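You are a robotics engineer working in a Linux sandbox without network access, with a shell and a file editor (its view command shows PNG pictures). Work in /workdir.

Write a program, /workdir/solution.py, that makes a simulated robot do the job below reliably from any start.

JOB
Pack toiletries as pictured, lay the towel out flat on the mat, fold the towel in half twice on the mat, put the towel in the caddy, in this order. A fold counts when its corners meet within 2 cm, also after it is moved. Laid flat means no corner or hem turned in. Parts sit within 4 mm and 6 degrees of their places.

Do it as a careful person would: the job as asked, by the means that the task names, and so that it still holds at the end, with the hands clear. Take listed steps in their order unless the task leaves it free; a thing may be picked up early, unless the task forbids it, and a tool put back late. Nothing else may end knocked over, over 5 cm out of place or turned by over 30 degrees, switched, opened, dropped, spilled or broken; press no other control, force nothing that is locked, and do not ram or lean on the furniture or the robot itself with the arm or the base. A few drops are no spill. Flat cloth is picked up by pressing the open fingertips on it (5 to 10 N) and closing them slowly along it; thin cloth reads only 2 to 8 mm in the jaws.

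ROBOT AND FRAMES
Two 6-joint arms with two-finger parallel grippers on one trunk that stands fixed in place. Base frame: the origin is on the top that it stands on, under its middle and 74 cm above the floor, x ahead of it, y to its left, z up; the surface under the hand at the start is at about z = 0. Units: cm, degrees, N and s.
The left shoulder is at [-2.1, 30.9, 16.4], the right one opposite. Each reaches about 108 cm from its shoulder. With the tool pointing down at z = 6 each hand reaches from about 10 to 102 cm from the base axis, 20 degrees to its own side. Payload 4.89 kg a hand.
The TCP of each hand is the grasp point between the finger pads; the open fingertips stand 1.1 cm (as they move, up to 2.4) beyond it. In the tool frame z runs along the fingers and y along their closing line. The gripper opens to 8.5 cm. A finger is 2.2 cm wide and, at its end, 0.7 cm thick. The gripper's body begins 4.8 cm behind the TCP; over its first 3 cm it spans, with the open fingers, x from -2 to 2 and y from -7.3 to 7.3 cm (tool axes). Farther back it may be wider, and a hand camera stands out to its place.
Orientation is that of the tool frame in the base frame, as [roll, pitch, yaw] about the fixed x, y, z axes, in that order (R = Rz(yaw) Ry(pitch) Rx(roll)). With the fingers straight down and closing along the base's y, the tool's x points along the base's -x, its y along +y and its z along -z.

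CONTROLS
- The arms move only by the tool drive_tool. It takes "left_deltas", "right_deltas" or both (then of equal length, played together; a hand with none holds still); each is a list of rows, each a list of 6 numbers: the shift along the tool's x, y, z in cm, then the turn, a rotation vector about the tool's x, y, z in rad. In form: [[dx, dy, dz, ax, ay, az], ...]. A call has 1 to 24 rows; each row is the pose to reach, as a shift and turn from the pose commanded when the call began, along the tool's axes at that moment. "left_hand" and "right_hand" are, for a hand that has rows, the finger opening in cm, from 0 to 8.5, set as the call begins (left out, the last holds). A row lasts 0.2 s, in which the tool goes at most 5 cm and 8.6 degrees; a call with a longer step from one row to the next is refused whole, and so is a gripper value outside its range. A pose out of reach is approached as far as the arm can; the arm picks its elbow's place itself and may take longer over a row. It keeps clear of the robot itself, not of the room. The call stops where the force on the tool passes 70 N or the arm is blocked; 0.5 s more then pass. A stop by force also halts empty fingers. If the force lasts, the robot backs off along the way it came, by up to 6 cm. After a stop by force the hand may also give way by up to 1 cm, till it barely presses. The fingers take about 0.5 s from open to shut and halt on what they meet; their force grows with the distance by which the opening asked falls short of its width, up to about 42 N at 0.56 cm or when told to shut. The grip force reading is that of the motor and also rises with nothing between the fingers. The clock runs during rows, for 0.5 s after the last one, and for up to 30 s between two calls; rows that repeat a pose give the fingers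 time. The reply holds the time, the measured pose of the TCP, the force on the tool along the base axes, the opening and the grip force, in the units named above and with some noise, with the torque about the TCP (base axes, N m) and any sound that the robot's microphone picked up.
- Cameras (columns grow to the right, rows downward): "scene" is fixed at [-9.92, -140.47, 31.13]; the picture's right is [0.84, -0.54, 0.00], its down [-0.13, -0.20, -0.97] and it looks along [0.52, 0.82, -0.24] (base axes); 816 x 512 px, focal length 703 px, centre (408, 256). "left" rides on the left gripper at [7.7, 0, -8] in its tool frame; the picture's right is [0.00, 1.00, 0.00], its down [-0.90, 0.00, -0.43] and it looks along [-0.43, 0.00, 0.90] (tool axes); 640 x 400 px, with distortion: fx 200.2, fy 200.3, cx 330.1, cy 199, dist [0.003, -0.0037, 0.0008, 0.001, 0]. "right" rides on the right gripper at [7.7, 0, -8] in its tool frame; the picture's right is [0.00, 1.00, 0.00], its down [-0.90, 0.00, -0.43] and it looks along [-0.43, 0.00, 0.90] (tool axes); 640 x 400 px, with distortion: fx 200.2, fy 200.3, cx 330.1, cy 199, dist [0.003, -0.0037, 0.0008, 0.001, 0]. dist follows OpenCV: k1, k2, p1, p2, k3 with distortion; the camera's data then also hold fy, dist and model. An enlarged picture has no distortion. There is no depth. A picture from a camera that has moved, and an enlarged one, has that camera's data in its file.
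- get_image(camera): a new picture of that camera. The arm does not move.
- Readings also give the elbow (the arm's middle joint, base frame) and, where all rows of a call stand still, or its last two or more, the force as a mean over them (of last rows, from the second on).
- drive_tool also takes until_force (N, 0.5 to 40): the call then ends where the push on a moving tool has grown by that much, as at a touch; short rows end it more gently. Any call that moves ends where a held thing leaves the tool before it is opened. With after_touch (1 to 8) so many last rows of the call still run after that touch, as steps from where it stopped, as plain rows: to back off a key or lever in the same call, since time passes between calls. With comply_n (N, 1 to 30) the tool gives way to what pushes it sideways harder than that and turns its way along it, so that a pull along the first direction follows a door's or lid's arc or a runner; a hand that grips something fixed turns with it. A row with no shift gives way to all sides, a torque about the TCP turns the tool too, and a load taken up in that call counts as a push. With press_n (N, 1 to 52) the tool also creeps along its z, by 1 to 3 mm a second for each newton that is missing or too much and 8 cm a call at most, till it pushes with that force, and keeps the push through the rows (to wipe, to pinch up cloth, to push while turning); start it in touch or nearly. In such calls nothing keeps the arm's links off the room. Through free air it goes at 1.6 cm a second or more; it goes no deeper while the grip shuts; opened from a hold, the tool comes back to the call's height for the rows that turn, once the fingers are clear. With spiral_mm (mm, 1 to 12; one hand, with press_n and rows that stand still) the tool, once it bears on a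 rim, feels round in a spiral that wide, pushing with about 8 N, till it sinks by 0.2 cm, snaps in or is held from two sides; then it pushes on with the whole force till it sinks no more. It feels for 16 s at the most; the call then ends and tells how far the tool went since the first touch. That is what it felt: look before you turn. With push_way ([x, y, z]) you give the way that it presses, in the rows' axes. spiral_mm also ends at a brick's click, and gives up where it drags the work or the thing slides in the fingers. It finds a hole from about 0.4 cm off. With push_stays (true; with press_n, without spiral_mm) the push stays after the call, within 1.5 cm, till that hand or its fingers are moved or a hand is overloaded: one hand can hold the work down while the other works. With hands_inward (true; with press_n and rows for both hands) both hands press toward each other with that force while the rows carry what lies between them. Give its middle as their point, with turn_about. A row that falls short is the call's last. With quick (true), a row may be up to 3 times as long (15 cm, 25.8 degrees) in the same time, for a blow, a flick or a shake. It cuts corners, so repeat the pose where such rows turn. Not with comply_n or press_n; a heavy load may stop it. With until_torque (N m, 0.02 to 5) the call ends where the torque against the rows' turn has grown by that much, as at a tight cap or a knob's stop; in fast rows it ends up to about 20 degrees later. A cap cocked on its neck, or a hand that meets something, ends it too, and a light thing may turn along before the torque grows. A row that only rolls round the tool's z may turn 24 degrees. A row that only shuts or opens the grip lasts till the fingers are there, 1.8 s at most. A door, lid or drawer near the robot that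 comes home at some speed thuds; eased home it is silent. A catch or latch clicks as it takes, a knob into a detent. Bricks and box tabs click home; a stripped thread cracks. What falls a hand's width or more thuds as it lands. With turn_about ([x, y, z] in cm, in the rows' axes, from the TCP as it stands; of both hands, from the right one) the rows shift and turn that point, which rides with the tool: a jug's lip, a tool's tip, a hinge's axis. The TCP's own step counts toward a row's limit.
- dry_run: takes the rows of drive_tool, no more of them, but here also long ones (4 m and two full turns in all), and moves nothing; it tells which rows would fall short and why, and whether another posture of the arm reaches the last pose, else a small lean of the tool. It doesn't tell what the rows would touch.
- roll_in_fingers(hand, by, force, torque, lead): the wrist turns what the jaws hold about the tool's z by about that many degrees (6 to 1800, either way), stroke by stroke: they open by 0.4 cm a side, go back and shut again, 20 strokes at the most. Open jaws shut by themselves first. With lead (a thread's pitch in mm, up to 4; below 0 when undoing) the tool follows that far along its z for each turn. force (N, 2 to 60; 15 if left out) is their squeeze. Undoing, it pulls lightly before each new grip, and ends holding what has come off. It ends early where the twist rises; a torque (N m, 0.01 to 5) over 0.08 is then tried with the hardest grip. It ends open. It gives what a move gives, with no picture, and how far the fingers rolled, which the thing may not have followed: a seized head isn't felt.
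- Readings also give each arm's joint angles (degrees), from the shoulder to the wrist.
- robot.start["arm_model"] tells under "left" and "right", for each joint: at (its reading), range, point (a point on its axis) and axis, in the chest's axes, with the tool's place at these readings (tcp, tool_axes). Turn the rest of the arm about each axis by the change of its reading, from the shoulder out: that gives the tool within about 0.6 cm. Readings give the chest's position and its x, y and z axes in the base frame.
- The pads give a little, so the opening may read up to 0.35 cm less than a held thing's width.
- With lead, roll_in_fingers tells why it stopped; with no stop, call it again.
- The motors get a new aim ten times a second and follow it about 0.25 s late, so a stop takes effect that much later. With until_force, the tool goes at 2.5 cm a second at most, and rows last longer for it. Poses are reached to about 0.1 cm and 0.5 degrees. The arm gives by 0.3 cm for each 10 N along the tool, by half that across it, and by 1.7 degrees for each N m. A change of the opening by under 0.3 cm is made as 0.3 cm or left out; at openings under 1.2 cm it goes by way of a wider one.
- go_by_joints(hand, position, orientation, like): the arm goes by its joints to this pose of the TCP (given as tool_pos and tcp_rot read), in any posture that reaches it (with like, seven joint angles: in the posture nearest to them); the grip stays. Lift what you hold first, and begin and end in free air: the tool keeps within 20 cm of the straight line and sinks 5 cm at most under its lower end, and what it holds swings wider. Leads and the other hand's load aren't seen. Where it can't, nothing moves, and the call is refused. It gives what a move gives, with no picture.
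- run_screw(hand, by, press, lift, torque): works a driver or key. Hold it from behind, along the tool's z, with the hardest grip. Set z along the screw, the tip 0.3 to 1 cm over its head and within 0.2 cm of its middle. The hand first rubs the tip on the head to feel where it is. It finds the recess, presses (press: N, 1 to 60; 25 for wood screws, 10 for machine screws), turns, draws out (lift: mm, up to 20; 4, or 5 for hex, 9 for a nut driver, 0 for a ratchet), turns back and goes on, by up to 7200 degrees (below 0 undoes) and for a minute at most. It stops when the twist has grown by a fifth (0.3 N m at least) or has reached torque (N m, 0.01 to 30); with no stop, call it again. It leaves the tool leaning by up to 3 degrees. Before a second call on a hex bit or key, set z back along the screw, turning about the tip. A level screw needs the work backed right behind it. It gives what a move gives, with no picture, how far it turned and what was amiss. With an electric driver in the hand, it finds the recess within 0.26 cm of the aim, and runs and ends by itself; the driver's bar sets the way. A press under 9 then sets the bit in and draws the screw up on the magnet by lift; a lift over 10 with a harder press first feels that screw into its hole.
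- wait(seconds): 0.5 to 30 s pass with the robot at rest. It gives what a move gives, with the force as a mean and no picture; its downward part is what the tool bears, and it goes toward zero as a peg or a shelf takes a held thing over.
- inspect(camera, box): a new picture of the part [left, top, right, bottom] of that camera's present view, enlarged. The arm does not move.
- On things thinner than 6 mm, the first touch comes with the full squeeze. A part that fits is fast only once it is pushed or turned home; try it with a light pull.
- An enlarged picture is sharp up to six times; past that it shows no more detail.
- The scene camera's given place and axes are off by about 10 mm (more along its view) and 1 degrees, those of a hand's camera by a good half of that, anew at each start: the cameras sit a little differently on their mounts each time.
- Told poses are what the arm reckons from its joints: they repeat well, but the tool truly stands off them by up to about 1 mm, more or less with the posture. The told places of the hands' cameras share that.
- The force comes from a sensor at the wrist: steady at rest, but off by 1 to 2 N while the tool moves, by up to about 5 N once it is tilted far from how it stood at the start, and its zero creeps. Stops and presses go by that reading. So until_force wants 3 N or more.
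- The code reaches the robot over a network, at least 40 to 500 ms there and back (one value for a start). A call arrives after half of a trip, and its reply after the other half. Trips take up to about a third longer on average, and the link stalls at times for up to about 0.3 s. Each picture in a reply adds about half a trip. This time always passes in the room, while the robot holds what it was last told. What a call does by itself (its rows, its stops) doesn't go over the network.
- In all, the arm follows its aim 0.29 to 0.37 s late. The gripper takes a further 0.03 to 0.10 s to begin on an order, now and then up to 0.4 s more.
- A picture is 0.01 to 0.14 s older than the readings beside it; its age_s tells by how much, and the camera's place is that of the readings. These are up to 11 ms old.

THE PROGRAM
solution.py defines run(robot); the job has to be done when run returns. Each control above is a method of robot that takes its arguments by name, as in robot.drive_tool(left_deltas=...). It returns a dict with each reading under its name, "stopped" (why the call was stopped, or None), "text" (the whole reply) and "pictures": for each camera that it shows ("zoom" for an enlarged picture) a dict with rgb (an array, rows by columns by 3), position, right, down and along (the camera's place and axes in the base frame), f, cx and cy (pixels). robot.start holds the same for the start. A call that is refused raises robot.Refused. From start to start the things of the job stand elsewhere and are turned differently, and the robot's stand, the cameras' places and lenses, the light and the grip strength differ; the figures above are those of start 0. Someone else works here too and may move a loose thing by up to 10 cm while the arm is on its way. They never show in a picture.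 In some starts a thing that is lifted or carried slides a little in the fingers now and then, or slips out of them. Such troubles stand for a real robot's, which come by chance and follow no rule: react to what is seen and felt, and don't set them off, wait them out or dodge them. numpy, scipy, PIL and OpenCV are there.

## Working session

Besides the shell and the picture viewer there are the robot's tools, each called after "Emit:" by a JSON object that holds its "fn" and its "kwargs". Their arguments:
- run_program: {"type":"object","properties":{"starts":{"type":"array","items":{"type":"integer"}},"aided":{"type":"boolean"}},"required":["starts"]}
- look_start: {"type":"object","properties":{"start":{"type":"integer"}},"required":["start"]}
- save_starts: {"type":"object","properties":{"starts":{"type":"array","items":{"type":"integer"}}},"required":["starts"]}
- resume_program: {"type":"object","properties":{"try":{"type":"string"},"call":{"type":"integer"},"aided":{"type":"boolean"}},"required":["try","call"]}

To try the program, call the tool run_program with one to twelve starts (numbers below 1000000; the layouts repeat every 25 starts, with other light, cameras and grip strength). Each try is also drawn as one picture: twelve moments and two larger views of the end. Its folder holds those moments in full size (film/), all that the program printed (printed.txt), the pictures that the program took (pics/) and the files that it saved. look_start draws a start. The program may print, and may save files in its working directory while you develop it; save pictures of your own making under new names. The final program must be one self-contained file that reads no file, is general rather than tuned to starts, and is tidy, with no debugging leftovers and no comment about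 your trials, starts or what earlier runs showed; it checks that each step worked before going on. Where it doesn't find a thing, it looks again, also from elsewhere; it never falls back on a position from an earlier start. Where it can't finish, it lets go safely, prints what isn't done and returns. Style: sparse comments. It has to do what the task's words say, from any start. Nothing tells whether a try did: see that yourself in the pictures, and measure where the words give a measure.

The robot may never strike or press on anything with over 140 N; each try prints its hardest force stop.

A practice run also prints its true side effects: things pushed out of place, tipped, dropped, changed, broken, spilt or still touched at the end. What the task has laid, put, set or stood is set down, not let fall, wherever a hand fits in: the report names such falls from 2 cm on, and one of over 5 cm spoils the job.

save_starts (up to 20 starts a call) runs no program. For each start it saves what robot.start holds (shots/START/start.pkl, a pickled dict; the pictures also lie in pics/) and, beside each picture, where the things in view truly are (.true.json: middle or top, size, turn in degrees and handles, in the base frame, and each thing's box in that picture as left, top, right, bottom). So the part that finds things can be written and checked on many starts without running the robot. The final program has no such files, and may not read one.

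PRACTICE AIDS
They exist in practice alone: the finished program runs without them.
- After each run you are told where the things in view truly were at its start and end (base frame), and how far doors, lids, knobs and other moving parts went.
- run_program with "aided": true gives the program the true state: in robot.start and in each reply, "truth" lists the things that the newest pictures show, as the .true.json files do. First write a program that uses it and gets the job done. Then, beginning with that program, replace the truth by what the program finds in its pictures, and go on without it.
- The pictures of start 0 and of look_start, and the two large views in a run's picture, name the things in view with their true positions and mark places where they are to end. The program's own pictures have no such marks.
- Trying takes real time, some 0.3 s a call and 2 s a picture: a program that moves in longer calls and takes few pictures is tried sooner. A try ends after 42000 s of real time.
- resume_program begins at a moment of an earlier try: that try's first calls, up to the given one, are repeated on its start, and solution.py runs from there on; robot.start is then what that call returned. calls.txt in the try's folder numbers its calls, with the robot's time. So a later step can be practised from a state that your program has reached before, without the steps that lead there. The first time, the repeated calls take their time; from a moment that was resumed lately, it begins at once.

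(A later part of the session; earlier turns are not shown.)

```bash
cd /workdir && cat src/c_pack.py
```

```text
# ---------------------------------------------------------------- packing

def upper_frame(part, pose):
    """A frame in the part's middle, z along its most upright axis and y across a width that the
    jaws can take, and the part's size along that frame's axes."""
    up = np.argmax(abs(pose[2, :3]))
    across = next(axis for axis in (1, 0, 2) if axis != up and part.size[axis] < 7.5)
    y, z = pose[:3, across], pose[:3, up] * np.sign(pose[2, up])
    middle = pose @ frame(z=part.size[2] / 2)
    middle[:3, :3] = np.transpose([np.cross(y, z), y, z])
    return nearest_turn(middle, -45), part.size[[3 - up - across, across, up]]


def is_hollow(view, part, pose):
    """Tells an open side, with its shaded inner walls, from a plain top."""
    middle, size = upper_frame(part, pose)
    steps = np.linspace(-1, 1, 24) * (0.32 if part is CAP else 0.43)
    grid = np.stack(np.meshgrid(steps, steps, [0.5]), -1)[:, :, 0] * size
    shade = view.sample(view.log[..., 1], apply(middle, grid))
    note("hollow", part.name, 100 * np.percentile(abs(shade - cv2.GaussianBlur(shade, (0, 0), 2)), 60))
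    return np.percentile(abs(shade - cv2.GaussianBlur(shade, (0, 0), 2)), 60) > 0.025


def by_label(views, pose):
    """The bottle's pose, turned so that its label is on its -y side."""
    side, view = max(((apply(inv(pose), spot(view.camera))[1], view) for view in views), key=lambda s: abs(s[0]))
    face = [(x, 1.4 * np.sign(side), z) for x in (-1, 0, 1) for z in (3.2, 4, 4.8)]
    labelled = view.sample(view.mask(PURPLE), apply(pose, face)).mean() < 0.5
    return pose if labelled == (side < 0) else pose @ frame(yaw=180)


def posture(part, sightings, rough):
    """The pose that explains the sightings best: upright, else leaning or lying."""
    def misfit(pose):
        return np.mean([s.misfit(pose) + 3 * max(0, 0.9 - s.agreement(pose)) for s in sightings])

    upright = min((fit(sightings, rough @ frame(z=0.4, yaw=yaw), UPRIGHT) for yaw in (0, 90)), key=misfit)
    note("upright", part.name, upright, misfit(upright))
    if misfit(upright) < 0.8:
        return upright
    guesses = [rough @ frame(0, 0, 2, yaw, *lean) @ frame(z=-part.size[2] / 2)
               for yaw in (0, 90, 180, 270) for lean in ((0, 0), (35, 0), (0, 35), (90, 0), (0, 90))]
    other = min((fit(sightings, guess, ANYHOW) for guess in guesses), key=misfit)
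    note("other", other, tilt(other), misfit(other))
    if misfit(other) > 0.75 * misfit(upright) or abs(wrap(tilt(other), 180)) < {BOTTLE: 15, CAP: 45}.get(part, 4):
        return upright
    if part is CAP:
        half = frame(z=part.size[2] / 2)
        return frame(*spot(other @ half), bearing(other[:, 2]), 90) @ inv(half)
    return other


class Packer:
    """Puts the five parts into the caddy with one hand, in the leaflet's order."""

    LOOK_HEIGHT = 14.5
    CARRY_HEIGHT = 4.6

    def __init__(self, arm):
        self.arm = arm
        self.caddy = None
        self.poses = {}
        self.handled = set()

    def run(self):
        self.find_caddy()
        for part in PARTS:
            for _ in range(16):
                try:
                    self.pack(part)
                    break
                except Setback:
                    note("SETBACK", where())
                    self.back_off()
            else:
                raise Unfinished(f"the {part.name} would not go into its place")

    def pack(self, part):
        """A part that has slipped from the fingers may lie in its seat, just beside it or anyhow."""
        if part in self.handled and self.is_seated(part) and (not part.clicks or self.press_home(part)):
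            return
        sightings = self.find(part)
        pose = self.poses[part]
        if part in (DISH, SOAP, LID) and apart(pose, self.seat(part)) < 4 and tilt(pose) < 30:
            self.slide(part, self.seat(part))
            raise Setback
        if tilt(pose) > 1 or self.is_cramped(part):
            self.resettle(part)
            raise Setback
        self.place(part, self.pick(part, sightings))
        expect(self.is_seated(part))

    def check(self):
        """The lid and the cap, on top of the rest, show whether all is still in place."""
        for part in (LID, CAP):
            if not self.is_seated(part):
                raise Unfinished(f"the {part.name} has left its place")

    def back_off(self):
        if self.arm.is_holding():
            self.arm.put_down()
        self.arm.rise(max(1, self.LOOK_HEIGHT - self.arm.pose[2, 3]), step=2)

    def seat(self, part):
        return self.caddy @ frame(*part.seat, -90)

    # finding

    def find_caddy(self):
        """Finds the caddy, calibrates the hand's camera on it and notes where the parts stand."""
        arm = self.arm
        for y in (-45, -80, -15) * 2:
            arm.travel(tool(34, y, 40), 38)
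            for guess, sighting in arm.look().candidates(CADDY):
                guess = fit([sighting], guess, ON_LEVEL)
                if sighting.agreement(guess) < 0.7:
                    continue
                x, y, _ = spot(guess)
                views = []
                for pose in (tool(39, y + 12, 24), tool(40, y + 10, 22, -160), tool(x + 11, y, 14.5, -90)):
                    arm.travel(pose, 22)
                    views.append(arm.look(apply(pose, (8, 0, 20))))
                    guess = fit([views[-1].sighting(CADDY, guess)], guess, ON_LEVEL)
                found, gap = calibrate(arm, views, {CADDY: guess})
                note("calibrated", gap, found[CADDY])
                if gap < 0.6:
                    self.caddy = min((found[CADDY], found[CADDY] @ frame(yaw=180)), key=lambda pose: views[0].sample(
                        views[0].log[..., 2], apply(pose, [BOTTLE.seat]))[0])
                    for view in views[:2]:
                        self.notice(view, PARTS)
                    return
                arm.mount = np.eye(4)
        raise Unfinished("the caddy was not found")

    def follow_caddy(self, view):
        """Tells how far the caddy has moved since it was last seen."""
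        before = self.caddy
        for _ in range(2):
            self.caddy = fit([view.sighting(CADDY, self.caddy)], self.caddy, ON_LEVEL)
        return norm(apply(before, DISH.seat) - apply(self.caddy, DISH.seat))

    def notice(self, view, parts):
        """Keeps the places of those parts that the picture shows standing upright."""
        for part in parts:
            for rough, sighting in view.candidates(part):
                pose = max((fit([sighting], rough @ frame(z=0.4, yaw=yaw), ON_LEVEL) for yaw in (0, 90)),
                           key=sighting.agreement)
                if sighting.agreement(pose) > 0.75 and self.may_be(part, view, pose):
                    self.poses[part] = pose

    def may_be(self, part, view, pose):
        """The dish and its lid have one colour and size; once handled, either may have turned over."""
        if part.colour is not GREEN:
            return True
        if part not in self.handled:
            return is_hollow(view, part, pose) == (part is DISH)
        twin = self.poses.get(LID if part is DISH else DISH)
        return twin is None or apart(twin, pose) > 1 or is_hollow(view, part, pose) == (part is DISH)

    def look_down_on(self, point, aside=(0, 2)):
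        x, y = np.clip(point[0] + aside[0], 31, 50), point[1] + aside[1] - CAMERA_OFFSET
        self.arm.travel(tool(x, y, self.LOOK_HEIGHT, -90))
        return self.arm.look(point)

    def whereabouts(self, part):
        """Where the part was last seen, then where its colour shows from elsewhere."""
        if part in self.poses:
            yield self.poses[part]
        y = self.caddy[1, 3]
        for lookout in (tool(38, y + 6, 26, -90), tool(40, y + 18, 28), tool(39, y, 30), tool(39, y + 38, 30),
                        tool(34, y + 14, 30, -150)):
            self.arm.travel(lookout, opening=8.5)
            view = self.arm.look(apply(lookout, (8, 0, 20)))
            self.follow_caddy(view)
            yield from (rough for rough, _ in view.candidates(part))

    def find(self, part):
        """Measures the part's pose from two sides and returns the sightings."""
        for place in self.whereabouts(part):
            above = self.look_down_on(spot(place))
            for rough, first in sorted(above.candidates(part), key=lambda found: apart(found[0], place)):
                aside = self.look_down_on(spot(rough), (-7 if rough[0, 3] > 38 else 7, 9))
                for _, second in sorted(aside.candidates(part), key=lambda found: apart(found[0], rough))[:1]:
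                    pose = posture(part, [first, second], rough)
                    if min(first.agreement(pose), second.agreement(pose)) < 0.6 or not self.may_be(part, above, pose):
                        continue
                    if part is BOTTLE:
                        pose = by_label([above, aside], pose)
                    elif abs(tilt(pose) - 90) > 40:
                        right_side_up = part is SOAP or is_hollow(above, part, pose) == (part is DISH)
                        pose = pose if right_side_up == (tilt(pose) < 90) else pose @ frame(z=part.size[2], roll=180)
                    if PARTS.index(part) < PARTS.index(BOTTLE):
                        self.notice(aside, [BOTTLE])
                    self.poses[part] = pose
                    return [first, second]
        raise Unfinished(f"the {part.name} was not found")

    def is_seated(self, part):
        view = self.look_down_on(spot(self.seat(part)))
        self.follow_caddy(view)
        seat = self.seat(part)
        seen = view.sighting(part, seat)
        pose = fit([seen], seat, ON_LEVEL)
        note("seated", part.name, spot(pose) - spot(seat), turn_between(seat, pose), seen.agreement(pose), seen.misfit(pose), self.caddy)
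        if part.colour is GREEN and is_hollow(view, part, pose) != (part is DISH):
            return False
        return apart(pose, seat) < 0.4 and seen.agreement(pose) > 0.8 and \
            (part is CAP or norm(turn_between(seat, pose)) < 5)

    # handling

    def grasp(self, part):
        pose = nearest_turn(self.poses[part], -45)
        x, y, z = spot(pose)
        tips = tool(x, y, z + part.grip_height, -90 if part is CAP else heading(pose))
        return self.arm.within_reach(tips) @ frame(z=-tip_reach(part.grip_width))

    def is_cramped(self, part):
        """The dish's low rim gives no hold to a leaning hand."""
        return part is DISH and tilt(self.grasp(part) @ DOWN) > 2 and not self.is_in_bay(self.poses[part])

    def pick(self, part, sightings):
        """Takes hold of an upright part after a last close look; returns its pose in the tool frame."""
        arm = self.arm
        rise = part.size[2] - part.grip_height + 1.5
        hover = shifted(self.grasp(part), z=rise)
        arm.travel(at_height(hover, self.LOOK_HEIGHT), opening=part.grip_width + 1.6)
        expect(arm.move(hover, until_force=8))
        sightings = [*sightings, arm.look(spot(self.poses[part])).sighting(part, self.poses[part])]
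        pose = fit(sightings, self.poses[part], UPRIGHT)
        note("close", pose, np.array([(s.misfit(pose), s.agreement(pose)) for s in sightings]))
        expect(apart(pose, self.poses[part]) < 0.5 and sightings[-1].agreement(pose) > 0.75)
        self.poses[part] = pose
        grasp = self.grasp(part)
        self.grip(part, part.grip_width, shifted(grasp, z=rise - 0.7), grasp)
        x, _, z = apply(inv(arm.pose), spot(pose))
        squared = nearest_turn(frame(*apply(arm.pose, (x, 0, z)), heading(arm.pose)),
                               heading(pose if part is BOTTLE else arm.pose))
        return inv(arm.pose) @ squared

    def grip(self, part, width, *way):
        arm = self.arm
        self.handled.add(part)
        if not arm.move(*way, until_force=6) and apart(arm.pose, way[-1]) > 0.5:
            self.make_room(part)
            raise Setback
        if not arm.stay(2, opening=width - 0.7) or abs(arm.opening - width) > 0.5:
            arm.stay(opening=min(8.5, width + 2.5))
            raise Setback

    def make_room(self, part):
        """A finger has landed on something: slides the part away from that side by its top."""
        arm = self.arm
        arm.stay(4, press_n=6)
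        moment, across = arm.reading("moment"), arm.pose[:2, 1]
        away = across * np.sign(across @ (moment[1], -moment[0]))
        note("blocked", moment, away)
        arm.rise(4, step=1)
        middle, size = upper_frame(part, self.poses[part])
        if size[2] < 5:
            self.slide(part, shifted(middle, *2.5 * away))

    def slide(self, part, goal):
        """Takes the part's middle to the goal under fingertips that press on its top."""
        arm = self.arm
        middle, size = upper_frame(part, self.poses[part])
        opening = max(0, size[0] - 4.5)
        top = nearest_turn(tool(*apply(middle, (0, 0, size[2] / 2)), heading(middle) + 90), -45)
        top = arm.within_reach(top) @ frame(z=-tip_reach(opening))
        note("slide", middle, tilt(middle), goal)
        arm.travel(at_height(top, self.LOOK_HEIGHT), opening=opening)
        expect(arm.move(shifted(top, z=2), until_force=6))
        arm.move(shifted(top, z=-2), step=0.4, until_force=4)
        end = turned(shifted(arm.pose, *(goal - middle)[:2, 3]), (0, 0, wrap(heading(goal) - heading(middle), 180)))
        arm.move(end, step=0.3, press_n=3)

    def carry(self, part, held, goal, height):
        """Carries the part low over the table, on the robot's side of the standing bottle."""
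        arm = self.arm
        start = arm.pose @ held
        stops = [at_height(start, max(height, start[2, 3] + 1.5)), at_height(goal, height)]
        if BOTTLE in self.poses and BOTTLE not in self.handled and not self.is_in_bay(start):
            lane = self.poses[BOTTLE][0, 3] - 9.5
            stops[1:1] = [shifted(pose, x=min(0, lane - pose[0, 3])) for pose in stops]
        stops.append(at_height(goal, max(height, goal[2, 3])))
        stops[1:] = map(arm.within_reach, stops[1:])
        arrived = arm.move(*(pose @ inv(held) for pose in stops), step=1.6)
        self.poses[part] = at_height(arm.pose @ held, 0.4)
        expect(arrived)

    def is_in_bay(self, pose):
        x, y, _ = apply(inv(self.caddy), spot(pose))
        return -17 < x < 7.5 and abs(y) < 9

    def resettle(self, part):
        """Lays a leaning or lying part in the empty towel bay; from there, turns it up by a quarter."""
        arm, pose = self.arm, self.poses[part]
        middle, size = upper_frame(part, pose)
        goal = self.caddy @ frame(0.5, 3, 0.4 + size[2] / 2, -90)
        lean, height = 0, size[2] / 2 + (2 if self.is_in_bay(middle) and tilt(middle) < 8 else self.CARRY_HEIGHT)
        if part is CAP and tilt(pose) > 135:
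            middle = frame(*spot(middle), -90)
        elif tilt(middle) < 12:
            middle = frame(*spot(middle), heading(middle))
        if part is BOTTLE and middle[:3, 0] @ pose[:3, 2] < -0.7:
            goal = goal @ frame(3, yaw=150)
        elif tilt(pose) > 60 and apart(middle, goal) < 2 and norm(turn_between(middle, goal)) < 20:
            goal = self.caddy @ frame(0.5, -5, 0.4 + size[0] / 2, -90, -90)
            lean, height = 52, norm(size[::2]) / 2 + 1.5
        depth = min(size[2] / 2 - (1.3 if lean else 0.6), 2)
        grasp = middle @ DOWN @ frame(0.3 * bool(lean), 0, depth, pitch=lean)
        grasp = (grasp if lean else arm.within_reach(grasp)) @ frame(z=-tip_reach(size[1]))
        note("resettle", part.name, middle, size, lean, goal)
        arm.travel(at_height(grasp, self.LOOK_HEIGHT), opening=min(8.5, size[1] + 2))
        self.grip(part, size[1], shifted(grasp, z=3), grasp)
        self.carry(part, inv(arm.pose) @ middle, goal, height)
        arm.put_down()
        arm.move(arm.pose @ frame(z=-5), step=1)

    def place(self, part, held):
        arm, clicks = self.arm, self.arm.rig.clicks
        above = max(self.CARRY_HEIGHT, part.seat[2] + 2.2) - part.seat[2]
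        for _ in range(4):
            self.carry(part, held, self.caddy @ frame(2.7, 2, self.CARRY_HEIGHT, -90), self.CARRY_HEIGHT)
            view = arm.look()
            if self.follow_caddy(view) < 1:
                break
        goal = self.seat(part) @ inv(self.slid(view, part, held))
        note("slid", spot(self.slid(view, part, held)) - spot(held), self.caddy)
        expect(arm.move(at_height(arm.pose, goal[2, 3] + above), shifted(goal, z=above), step=1.6))
        arm.move(shifted(goal, z=-0.3), step=0.3, until_force=5)
        for way in ({}, {}, {"spiral_mm": 3}):
            expect(arm.reading("grip_force") > 8)
            arm.stay(6, press_n=12, **way)
            note("press", spot(arm.pose) - spot(goal))
            if arm.rig.clicks > clicks or arm.pose[2, 3] < goal[2, 3] + 0.3 or \
                    (arm.pose @ self.slid(arm.look(), part, held))[2, 3] < part.seat[2] + 0.25:
                break
        else:
            expect(arm.rise(2.5, step=0.5))
            expect(arm.move(arm.within_reach(shifted(self.poses[part], z=above)) @ inv(held), step=1.6))
            raise Setback
        self.poses[part] = self.seat(part)
        arm.stay(opening=part.grip_width + 0.8)
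        arm.rise(part.size[2] - part.grip_height + 2.5, step=2)
        if part.clicks and arm.rig.clicks == clicks:
            expect(self.press_home(part))

    def slid(self, view, part, held):
        """The part's pose in the tool frame, as far as it has slid down between the fingers."""
        pose = self.arm.pose @ held
        sunk = pose[2, 3] - fit([view.sighting(part, pose)], pose, SLID_DOWN)[2, 3]
        return held @ frame(z=-sunk) if sunk > 0.25 else held

    def press_home(self, part):
        """Presses on a lid or cap with the shut fingers; tells whether it has clicked or sits low enough."""
        arm, clicks = self.arm, self.arm.rig.clicks
        top = self.seat(part) @ frame(z=part.size[2] + tip_reach(0)) @ DOWN
        arm.stay(opening=0)
        arm.travel(shifted(top, z=1.8), 0)
        arm.move(shifted(top, z=-0.5), step=0.3, until_force=5)
        note("top", spot(arm.pose) - spot(top))
        on_top = abs(arm.pose[2, 3] - top[2, 3] - 0.2) < 0.5
        for force in (20, 35, 52, 52):
            if on_top and arm.rig.clicks == clicks:
                arm.stay(4, press_n=force)
                note("push", spot(arm.pose) - spot(top))
        home = on_top and (arm.rig.clicks > clicks or arm.pose[2, 3] < top[2, 3] + 0.15)
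        arm.rise(4, step=2)
        return home
```

```bash
cd /workdir && cat src/d_towel.py
```

```text
# ---------------------------------------------------------------- the towel

CORNERS = np.array([(-1, 1), (-1, -1), (1, -1), (1, 1)])


class Towel:
    """The towel as one picture shows it. Places are (x, y) in a frame that lies on the table."""

    def __init__(self, view, base, level=0.5):
        self.view, self.base, self.level = view, base, level
        self.area = self.patch()
        contours, _ = cv2.findContours(self.area, cv2.RETR_EXTERNAL, cv2.CHAIN_APPROX_NONE)
        expect(contours)
        self.pixels = np.vstack(contours)[:, 0]

    def patch(self):
        """The teal stripes and the white between them, which is brighter and warmer than the mat."""
        view = self.view
        teal = view.mask(TEAL) & view.silhouette([block(56, 90, 0, 0)], frame(30.5, self.base[1, 3] + 8))
        away = cv2.distanceTransform(1 - teal, cv2.DIST_L2, 3)
        whiteness = cv2.GaussianBlur(view.log @ np.float32([2, 1, -2]), (0, 0), 0.8)
        plain = view.neutral & (view.hand == 0) & (away > 3)
        expect((plain & (away < 12)).sum() > 100)
        bright = np.percentile(whiteness[plain & (away < 12)], 85)
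        dark = np.percentile(whiteness[plain & (away < 70)], 25)
        white = view.neutral & (whiteness > bright - np.clip(0.55 * (bright - dark), 0.3, 0.7))
        blend = (away < 5) & (abs(wrap(view.hue - TEAL.hue)) < TEAL.spread) & (view.saturation > 0.28)
        mask = cv2.morphologyEx(teal | (white | blend) & (view.hand == 0), cv2.MORPH_CLOSE, np.ones((7, 7)))
        count, labels = cv2.connectedComponents(cv2.morphologyEx(mask, cv2.MORPH_OPEN, np.ones((3, 3))))
        shares = np.bincount(labels[teal > 0], minlength=count)
        return ((labels > 0) & (shares[labels] > 0.1 * teal.sum())).astype(np.uint8)

    def centred(self):
        """The same in the towel's own frame, at the height that its folds give it."""
        _, sides, yaw = cv2.minAreaRect(self.outline().astype(np.float32))
        self.base = self.base @ frame(yaw=wrap(yaw + 90 * np.argmin(sides), 180))
        self.level = (0.5, 1.0, 1.8)[self.folds]
        corners = self.corners
        self.base = self.base @ frame(*corners.mean(0), 0, bearing(CORNERS[:, 1] @ corners) - 90)
        return self

    def is_cut_off(self):
        return self.area.sum() > self.area[1:-1, 1:-1].sum()

    def outline(self, level=None):
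        return apply(inv(self.base), self.view.ground(self.pixels, level or self.level))[:, :2]

    def corner(self, ahead, left):
        points = self.outline()
        return points[np.argmax(points @ (ahead, left))]

    @property
    def corners(self):
        return np.array([self.corner(*signs) for signs in CORNERS])

    @property
    def ends(self):
        return norm(self.corners[[0, 1]] - self.corners[[3, 2]], axis=1)

    @property
    def edges(self):
        return norm(self.corners[[0, 3]] - self.corners[[1, 2]], axis=1)

    @property
    def folds(self):
        return 0 if self.ends.max() > 20 else 1 if self.edges.max() > 35 else 2

    def width(self, left):
        """During the first fold: from a near corner to the crease, just inside the towel's end."""
        inward = (self.corner(-1, left) - self.outline(1.2)) * (-1, left)
        return inward[abs(inward[:, 1] - 4) < 2, 0].max(initial=0)

    def crease(self, left):
        """Folded once: how far ahead the crease runs near one end."""
        x, y = self.outline().T
        return np.median(x[(x > 3) & (abs(y - 17.5 * left) < 2)])

    def shortfall(self):
        """During the second fold: by how much the upper half will end short, told by its first stripe."""
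        across, along = np.arange(2, 5), np.arange(27, 10, -0.05)
        grid = np.stack(np.meshgrid(across, along, [2.8]), -1)[:, :, 0] + (*self.corner(-1, -1), 0)
        cloth, teal = (self.view.sample(mask, apply(self.base, grid)).sum(1) > 1
                       for mask in (self.area, self.area & self.view.mask(TEAL)))
        crease, stripe = along[np.argmax(cloth)], along[1 + np.argmax(teal[:-1] > teal[1:])]
        return 1.32 * (stripe - 17.8) - 0.65 * (crease - 21.8)

    def from_above(self, image):
        """The image around the towel, a millimetre to the pixel; rows run along y."""
        grid = np.meshgrid(np.arange(-20, 20, 0.1), np.arange(-28, 28, 0.1), [self.level], indexing="ij")
        return self.view.sample(image, apply(self.base, np.stack(grid, -1)[:, :, 0]))

    def bare_end(self):
        """Folded twice: how much of the lower half's white end shows beyond the upper half's teal one."""
        white, teal = (self.from_above(mask)[160:240].argmax(1)
                       for mask in (self.area, self.area & self.view.mask(TEAL)))
        return np.percentile(teal - white, 90) / 10

    def is_smooth(self):
        """The stripes' edges run straight across, unless a hem is turned in."""
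        inner = cv2.erode(self.from_above(self.area), np.ones((31, 31))) > 0
        stripes = self.from_above(self.view.log[..., 1] - self.view.log[..., 0])
        across, along = np.abs(np.gradient(cv2.GaussianBlur(stripes, (0, 0), 1.5)))
        edges = inner & (np.hypot(across, along) > 0.04)
        note("jog", 100 * (edges & (across > along)).sum() / (1 + edges.sum()))
        return (edges & (across > along)).sum() < 0.02 * edges.sum()


def arc(start, end, height):
    """Points along a half ellipse."""
    angles = np.linspace(0, np.pi, 21)[1:, None]
    return start + np.subtract(end, start) * (1 - np.cos(angles)) / 2 + np.sin(angles) * (0, 0, height)


def lower_tip(base, x, z, lean, opening=1.5):
    """A hand that leans out along a frame's x, its lower fingertip at this place in the frame."""
    return base @ frame(x, 0, z, 0, lean) @ tool(-opening / 2, 0, tip_reach(opening), 90)


class Folder:
    """Lays the towel on the mat, folds it twice and puts it in the caddy.

    Points are those of the fingertips, in the frame that the towel had at the last overview.
    """

    LEANING_REACH = 9.0

    def __init__(self, rig, packer):
        self.rig, self.packer = rig, packer
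        self.mat = self.towel = self.near = self.far = None

    def run(self):
        self.find_mat()
        for turn in range(14):
            try:
                if self.advance(self.overview(), turn):
                    return
            except Setback:
                note("SETBACK", where())
                self.let_go()
        raise Unfinished("the towel would not lie as it should")

    def advance(self, towel, turn):
        """Takes the step that the towel's state calls for; tells whether it is in the caddy."""
        ends, edges = towel.ends, towel.edges
        note("sides", ends, edges, inv(self.mat) @ towel.base)
        if towel.folds == 0:
            note("STAGE flat")
            if self.slide_to(3, 1.8, 3):
                pass
            elif ends.min() > 26.3 and edges.min() > 42.3 and towel.is_smooth():
                self.fold_once()
            else:
                self.smooth()
        elif towel.folds == 1:
            note("STAGE once")
            if self.slide_to(-1.5, 4.5, 10):
                pass
            elif not towel.is_smooth():
                self.turn_hem_out(towel.corners, 3 * (turn % 2))
            elif ends.max() < 15 and edges.max() < 46.3:
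                self.fold_twice()
            else:
                raise Unfinished("the corners of the first fold don't meet")
        else:
            note("STAGE twice", towel.bare_end())
            if towel.bare_end() > 2.5:
                self.turn_end_out(towel.corner(-1, -1))
            elif ends.max() < 17 and edges.max() < 25:
                return self.stow()
            else:
                raise Unfinished("the corners of the second fold don't meet")
        return False

    # finding

    def find_mat(self):
        """Finds the mat with the right hand's camera and calibrates the left hand's camera on it."""
        left, right = self.rig.left, self.rig.right
        for y in (min(self.packer.caddy[1, 3] + 55, 5), -30, 0, -55):
            right.travel(tool(40, y, 32), 22, opening=8.5)
            views = [right.look()]
            for rough, sighting in views[0].candidates(MAT):
                pose = fit([sighting], nearest_turn(rough @ frame(yaw=90), 0), ON_LEVEL)
                if sighting.agreement(pose) > 0.8 and sighting.misfit(pose) < 2:
                    self.mat = pose
            if self.mat is not None:
                break
        else:
            raise Unfinished("the mat was not found")
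        y = self.mat[1, 3]
        note("mat", self.mat)
        self.park(right)
        for pose in (tool(42, y + 20, 16, -90), tool(41, y + 4, 26), tool(42, y + 2, 22, 70)):
            left.travel(pose, 26)
            views.append(left.look())
        found, gap = calibrate(left, views, {MAT: self.mat})
        note("left calibrated", gap, found[MAT], spot(left.mount), turn_between(np.eye(4), left.mount))
        self.near, self.far = (left, right) if y > 2 else (right, left)

    def park(self, arm):
        y = self.mat[1, 3]
        arm.travel(tool(36, max(y + 50, 45), 32) if arm.side > 0 else tool(40, min(y - 45, -45), 28), 26)

    def overview(self):
        self.park(self.far)
        middle = self.mat @ frame(0, 4)
        for _ in range(3):
            self.near.travel(tool(np.clip(middle[0, 3] + 3, 33, 45), middle[1, 3], 28), 22, opening=8.5)
            self.towel = Towel(self.near.look(spot(middle)), self.mat).centred()
            if not self.towel.is_cut_off():
                break
            middle = self.towel.base
        return self.towel

    def look(self, arm):
        return Towel(arm.look(), self.towel.base, self.towel.level)

    def look_closely(self, arm, signs):
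        """A corner's place as seen from where the hand is; it must lie where the overview showed it."""
        corner = self.look(arm).corner(*signs)
        note("closely", corner, corner - self.towel.corner(*signs))
        expect(norm(corner - self.towel.corner(*signs)) < 1.5)
        return corner

    # moving

    def tips(self, arm, point, turn, opening):
        """With a turn of 90 the jaws close along x and the camera is on the outer side."""
        return arm.within_reach(self.towel.base @ tool(*point, -turn * arm.side)) @ frame(z=-tip_reach(opening))

    def approach(self, points, turn, opening):
        for arm in (self.near, self.far):
            if arm in points:
                arm.travel(self.tips(arm, points[arm], turn, opening), 22, opening=opening)

    def move(self, ways, turn, opening, step=4.0):
        """Moves the fingertips of each hand through its points, all hands together."""
        poses = {arm: [self.tips(arm, point, turn, opening) for point in way] for arm, way in ways.items()}
        paths = {arm: arm.path(*way, way[-1], step=step) for arm, way in poses.items()}
        expect(self.rig.drive(paths, opening=opening or None))

    def touch(self, places, level, turn, opening):
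        self.move({arm: [(*place, level + 4), (*place, level + 1.2)] for arm, place in places.items()}, turn, opening, 3)
        for arm in places:
            arm.move(shifted(arm.pose, z=-3), step=0.4, until_force=3.5)

    def lift(self, arms, by):
        return self.rig.drive({arm: arm.path(*[shifted(arm.pose, z=by)] * 2) for arm in arms})

    @property
    def bite(self):
        """The opening from which a pinch takes all layers."""
        return 6 if self.towel.folds else 4.8

    def pinch(self, places, turn):
        """Presses the open fingertips on the cloth and closes them along it."""
        self.touch(places, self.towel.level, turn, self.bite)
        self.rig.drive({arm: [arm.pose] * 2 for arm in places}, opening=0, press_n=7)
        self.lift(places, 0.6)
        if not self.has_all_layers(places):
            self.give_back(places)

    def has_all_layers(self, arms):
        return all(arm.opening > (0.29, 0.63)[self.towel.folds] for arm in arms)

    def give_back(self, arms):
        """Spreads out again what the fingers have bunched up."""
        for share in (0, 0.4, 0.7, 1):
            self.rig.drive({arm: [arm.pose] * 4 for arm in arms}, opening=share * self.bite, press_n=7)
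        raise Setback

    def let_go(self):
        arms = (self.near, self.far)
        self.rig.drive({arm: [arm.pose] for arm in arms}, opening=4.8)
        self.lift(arms, 4)

    # laying out

    def slide_to(self, ahead, slack, skew):
        """Unless the towel lies about there on the mat, both hands draw it there."""
        goal = self.mat @ frame(ahead, 0.5)
        if apart(goal, self.towel.base) < slack and abs(heading(goal) - heading(self.towel.base)) < skew:
            return False
        left = 13 if self.towel.folds else 7
        self.draw({self.rig.left: (0, left), self.rig.right: (0, left - 26.5)}, goal, 90)
        return True

    def draw(self, places, goal, turn):
        """Slides the towel to the goal under fingertips that press on it."""
        shift = goal @ inv(self.towel.base)
        self.approach({arm: (*place, 7) for arm, place in places.items()}, turn, 7.5)
        self.touch(places, self.towel.level, turn, 7.5)
        self.rig.drive({arm: arm.path(*[shift @ arm.pose] * 2, step=1.2) for arm in places}, press_n=5)
        self.lift(places, 5)

    def smooth(self):
        """Strokes from the middle out past the corners, just above the cloth."""
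        arms = (self.near, self.far)
        self.approach({arm: (0, 11 * arm.side, 6) for arm in arms}, 0, 1.5)
        for ahead in (-1, 1):
            stroke = np.array([(3, 11, 4), (3, 11, 0.9), (14, 22, 0.9), (14, 22, 4)])
            self.move({arm: stroke * (ahead * arm.side, arm.side, 1) for arm in arms}, 0, 1.5, 1.5)

    # folding

    def fold_once(self):
        """Both hands bring the far corners onto the near ones, a little to the right of them:
        the second fold shifts the inner layers back."""
        towel, arms = self.towel, (self.near, self.far)
        self.approach({arm: (*towel.corner(1, arm.side) - (6, 7 * arm.side), 5) for arm in arms}, 90, self.bite)
        grips = {arm: self.look_closely(arm, (1, arm.side)) - (2.75, 2.4 * arm.side) for arm in arms}
        self.pinch(grips, 90)
        holds = {self.rig.left: (6.2, -2.95), self.rig.right: (7.05, 1.55)}

        def aim(arm, hand):
            held = self.look(arm)
            corner, width = held.corner(-1, arm.side), held.width(arm.side)
            note("WIDTH", arm.name[0], hand - corner, width)
            goal = corner + holds[arm]
            return corner, goal + (0.6 * (hand[0] - 2 * (width - 13.5) - goal[0]), 0)

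        ends = {arm: towel.corner(-1, arm.side) + holds[arm] + (2, 0) for arm in arms}
        corners = self.bring_over(grips, ends, aim, 90, (0.8, 3.1, 6))
        self.let_go()
        self.turn_hem_out([corners[self.rig.left], corners[self.rig.right]])

    def fold_twice(self):
        """One hand brings the left end onto the right one."""
        towel, arm = self.towel, self.near
        self.approach({arm: (*towel.corner(-1, 1) + (7, -4.2), 6)}, 0, self.bite)
        grip = (towel.crease(1) - 6.7, self.look_closely(arm, (-0.4, 1))[1] - 4.2)
        self.pinch({arm: grip}, 0)
        ahead = towel.crease(-1) - 7 - towel.corner(-1, -1)[0]

        def aim(arm, hand):
            held = self.look(arm)
            corner = held.corner(-1, -1)
            note("WIDTH", hand - corner, held.shortfall())
            return corner, corner + (ahead, np.clip(hand[1] - corner[1] - 0.85 * held.shortfall(), 8, 12.5))

        corners = self.bring_over({arm: grip}, {arm: towel.corner(-1, -1) + (ahead, 12.4)}, aim, 0, (1.2, 5.1, 9))
        self.let_go()
        self.turn_end_out(corners[arm])

    def bring_over(self, grips, ends, aim, turn, heights):
        """Swings the held edge over and swings again till the crease lies right.

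        aim tells, for a hand at a place, the corner that it goes to and where the hand should be.
        """
        low, high, bow = heights
        ways = {arm: arc((*grips[arm], low), (*end, high), bow) for arm, end in ends.items()}
        self.move(ways, turn, 0)
        if not self.has_all_layers(ways):
            self.move({arm: [*way[::-1], (*grips[arm], low)] for arm, way in ways.items()}, turn, 0)
            self.give_back(ways)
        for _ in range(5):
            aims = {arm: aim(arm, way[-1, :2]) for arm, way in ways.items()}
            shifts = {arm: np.append(aims[arm][1] - way[-1, :2], 0) for arm, way in ways.items()}
            error = max(map(norm, shifts.values()))
            if error > 5:
                break
            back = 7 if error > 0.35 else 1
            self.move({arm: [*way[:-back - 1:-1], *way[-back:] + shifts[arm]] for arm, way in ways.items()}, turn, 0)
            ways = {arm: way + shifts[arm] for arm, way in ways.items()}
            if back == 1:
                break
        return {arm: corner for arm, (corner, _) in aims.items()}

    def turn_hem_out(self, corners, inset=0):
        """A hem that was pinched from above falls back on the fold; the fingers catch its edge and lift it over."""
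        stroke = [(11.3, 7), (11.3, 2.3), (10.3, 1.5), (6.8, 1.5), (5.5, 2.4), (4, 2.9), (0.5, 2.9), (0.5, 6)]
        starts = {self.rig.left: corners[0] - (0, 7.7 + inset), self.rig.right: corners[1] + (0, 6.5 + inset)}
        self.rake({arm: [(x + ahead, y, z) for ahead, z in stroke] for arm, (x, y) in starts.items()}, 0, 8)

    def turn_end_out(self, corner):
        stroke = [(17, 8), (15.5, 3), (9, 2.8), (6.5, 3.8), (3, 4), (3, 8)]
        self.rake({self.near: [(*corner + (6.5, left), z) for left, z in stroke]}, 90, 5.5)

    def rake(self, ways, turn, opening):
        if any(arm.pose[2, 3] > 16 for arm in ways):
            self.approach({arm: way[0] for arm, way in ways.items()}, turn, opening)
        self.move({arm: way[:1] for arm, way in ways.items()}, turn, opening)
        self.move(ways, turn, opening, 0.9)

    # stowing

    def stow(self):
        """Hanging would shift the layers, so the right hand leads the towel into the bay by its crease."""
        arm, place = self.rig.right, self.towel.base
        self.park(self.rig.left)
        for _ in range(8):
            arm.travel(arm.within_reach(place @ tool(0, 1, 19, 90)), opening=7.5)
            view = arm.look()
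            if apart(place, self.bay) < 15:
                self.packer.follow_caddy(view)
            self.towel = Towel(view, place).centred()
            place = self.towel.base
            distance, skew = apart(place, self.bay), norm(turn_between(place, self.bay))
            note("STAGE stow", inv(self.bay) @ place, self.towel.corners, REL("seen", place))
            if distance < 1.3 and skew < 8:
                note("STAGE stowed")
                return True
            if distance < 9 and skew < 45:
                place = self.bay
                self.draw({arm: (0, 0)}, place, 90)
            elif place[1, 3] > self.LEANING_REACH:
                place = frame(34, self.LEANING_REACH - 1.5, 0, 5)
                self.draw({arm: (0, 0)}, place, 90)
            else:
                if self.take_crease():
                    place = self.lead_in()
                arm.stay(2, opening=4)
                arm.move(arm.pose @ frame(z=-6), step=1)
        raise Unfinished("the towel would not go into the caddy")

    @property
    def bay(self):
        return self.packer.caddy @ frame(-4.7, 0, 0, -90)

    def take_crease(self):
        """Gets one finger under the round crease and shuts the other on it; tells whether four layers are held."""
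        arm, outline = self.rig.right, self.towel.outline()
        crease = self.towel.base @ frame(0, outline[abs(outline[:, 0]) < 1.5, 1].max(), 0, 90)
        arm.travel(lower_tip(crease, 3, 3, 45, 6), 9, opening=6)
        arm.move(lower_tip(crease, 1, 0.65, 45, 6), lower_tip(crease, -1.6, 0.65, 45, 6), step=0.4)
        for opening, *place in ((4, -1.6, 0.8, 45), (2.5, -1.8, 1, 38), (0, -2.2, 1.3, 25)):
            arm.move(lower_tip(crease, *place, max(opening, 1.5)), opening=opening)
        arm.move(lower_tip(crease, -2.5, 3, 25), step=0.4)
        note(REL(f"pinched {arm.opening}", self.towel.base))
        return arm.opening > 0.7

    def lead_in(self):
        """The towel's open end stays down like a sledge: it is swung round, drawn over the rim and swung square.
        Returns about where the towel lies in the end."""
        arm, sledge = self.rig.right, self.towel.base @ frame(0, -4.5, 0, 90)
        for share, lean in ((0.35, 25), (1, 0)):
            goal = self.packer.caddy @ frame(-7.8, yaw=6)
            way = spot(goal) - spot(sledge)
            swing = [frame(*spot(sledge), yaw) for yaw in np.linspace(heading(sledge), bearing(way), 3)]
            sledge = shifted(swing[-1], *share * way)
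            if not self.lead([*swing, sledge], lean):
                break
            note(REL(f"led {share}", sledge @ frame(yaw=-90)))
            if share < 1:
                self.packer.follow_caddy(arm.look())
                note("caddy", self.packer.caddy)
        else:
            self.lead([sledge, goal], 0)
        crease = frame(*apply(arm.pose, (0, 0, tip_reach(1)))[:2], 0, heading(arm.pose) - 90)
        arm.move(arm.within_reach(lower_tip(crease, 2.7, 3.8, 10)), step=1)
        return crease @ frame(-5, yaw=-90)

    def lead(self, stops, lean):
        """Takes the sledge through these poses while the hand comes upright from its lean."""
        arm = self.rig.right
        way = [pose for a, b in zip(stops, stops[1:]) for pose in line(a, b, 1.4)]
        return arm.move(*(arm.within_reach(lower_tip(pose, 12, 8.5, max(0, lean - 2 * row)))
                          for row, pose in enumerate(way)), step=1.7)
```

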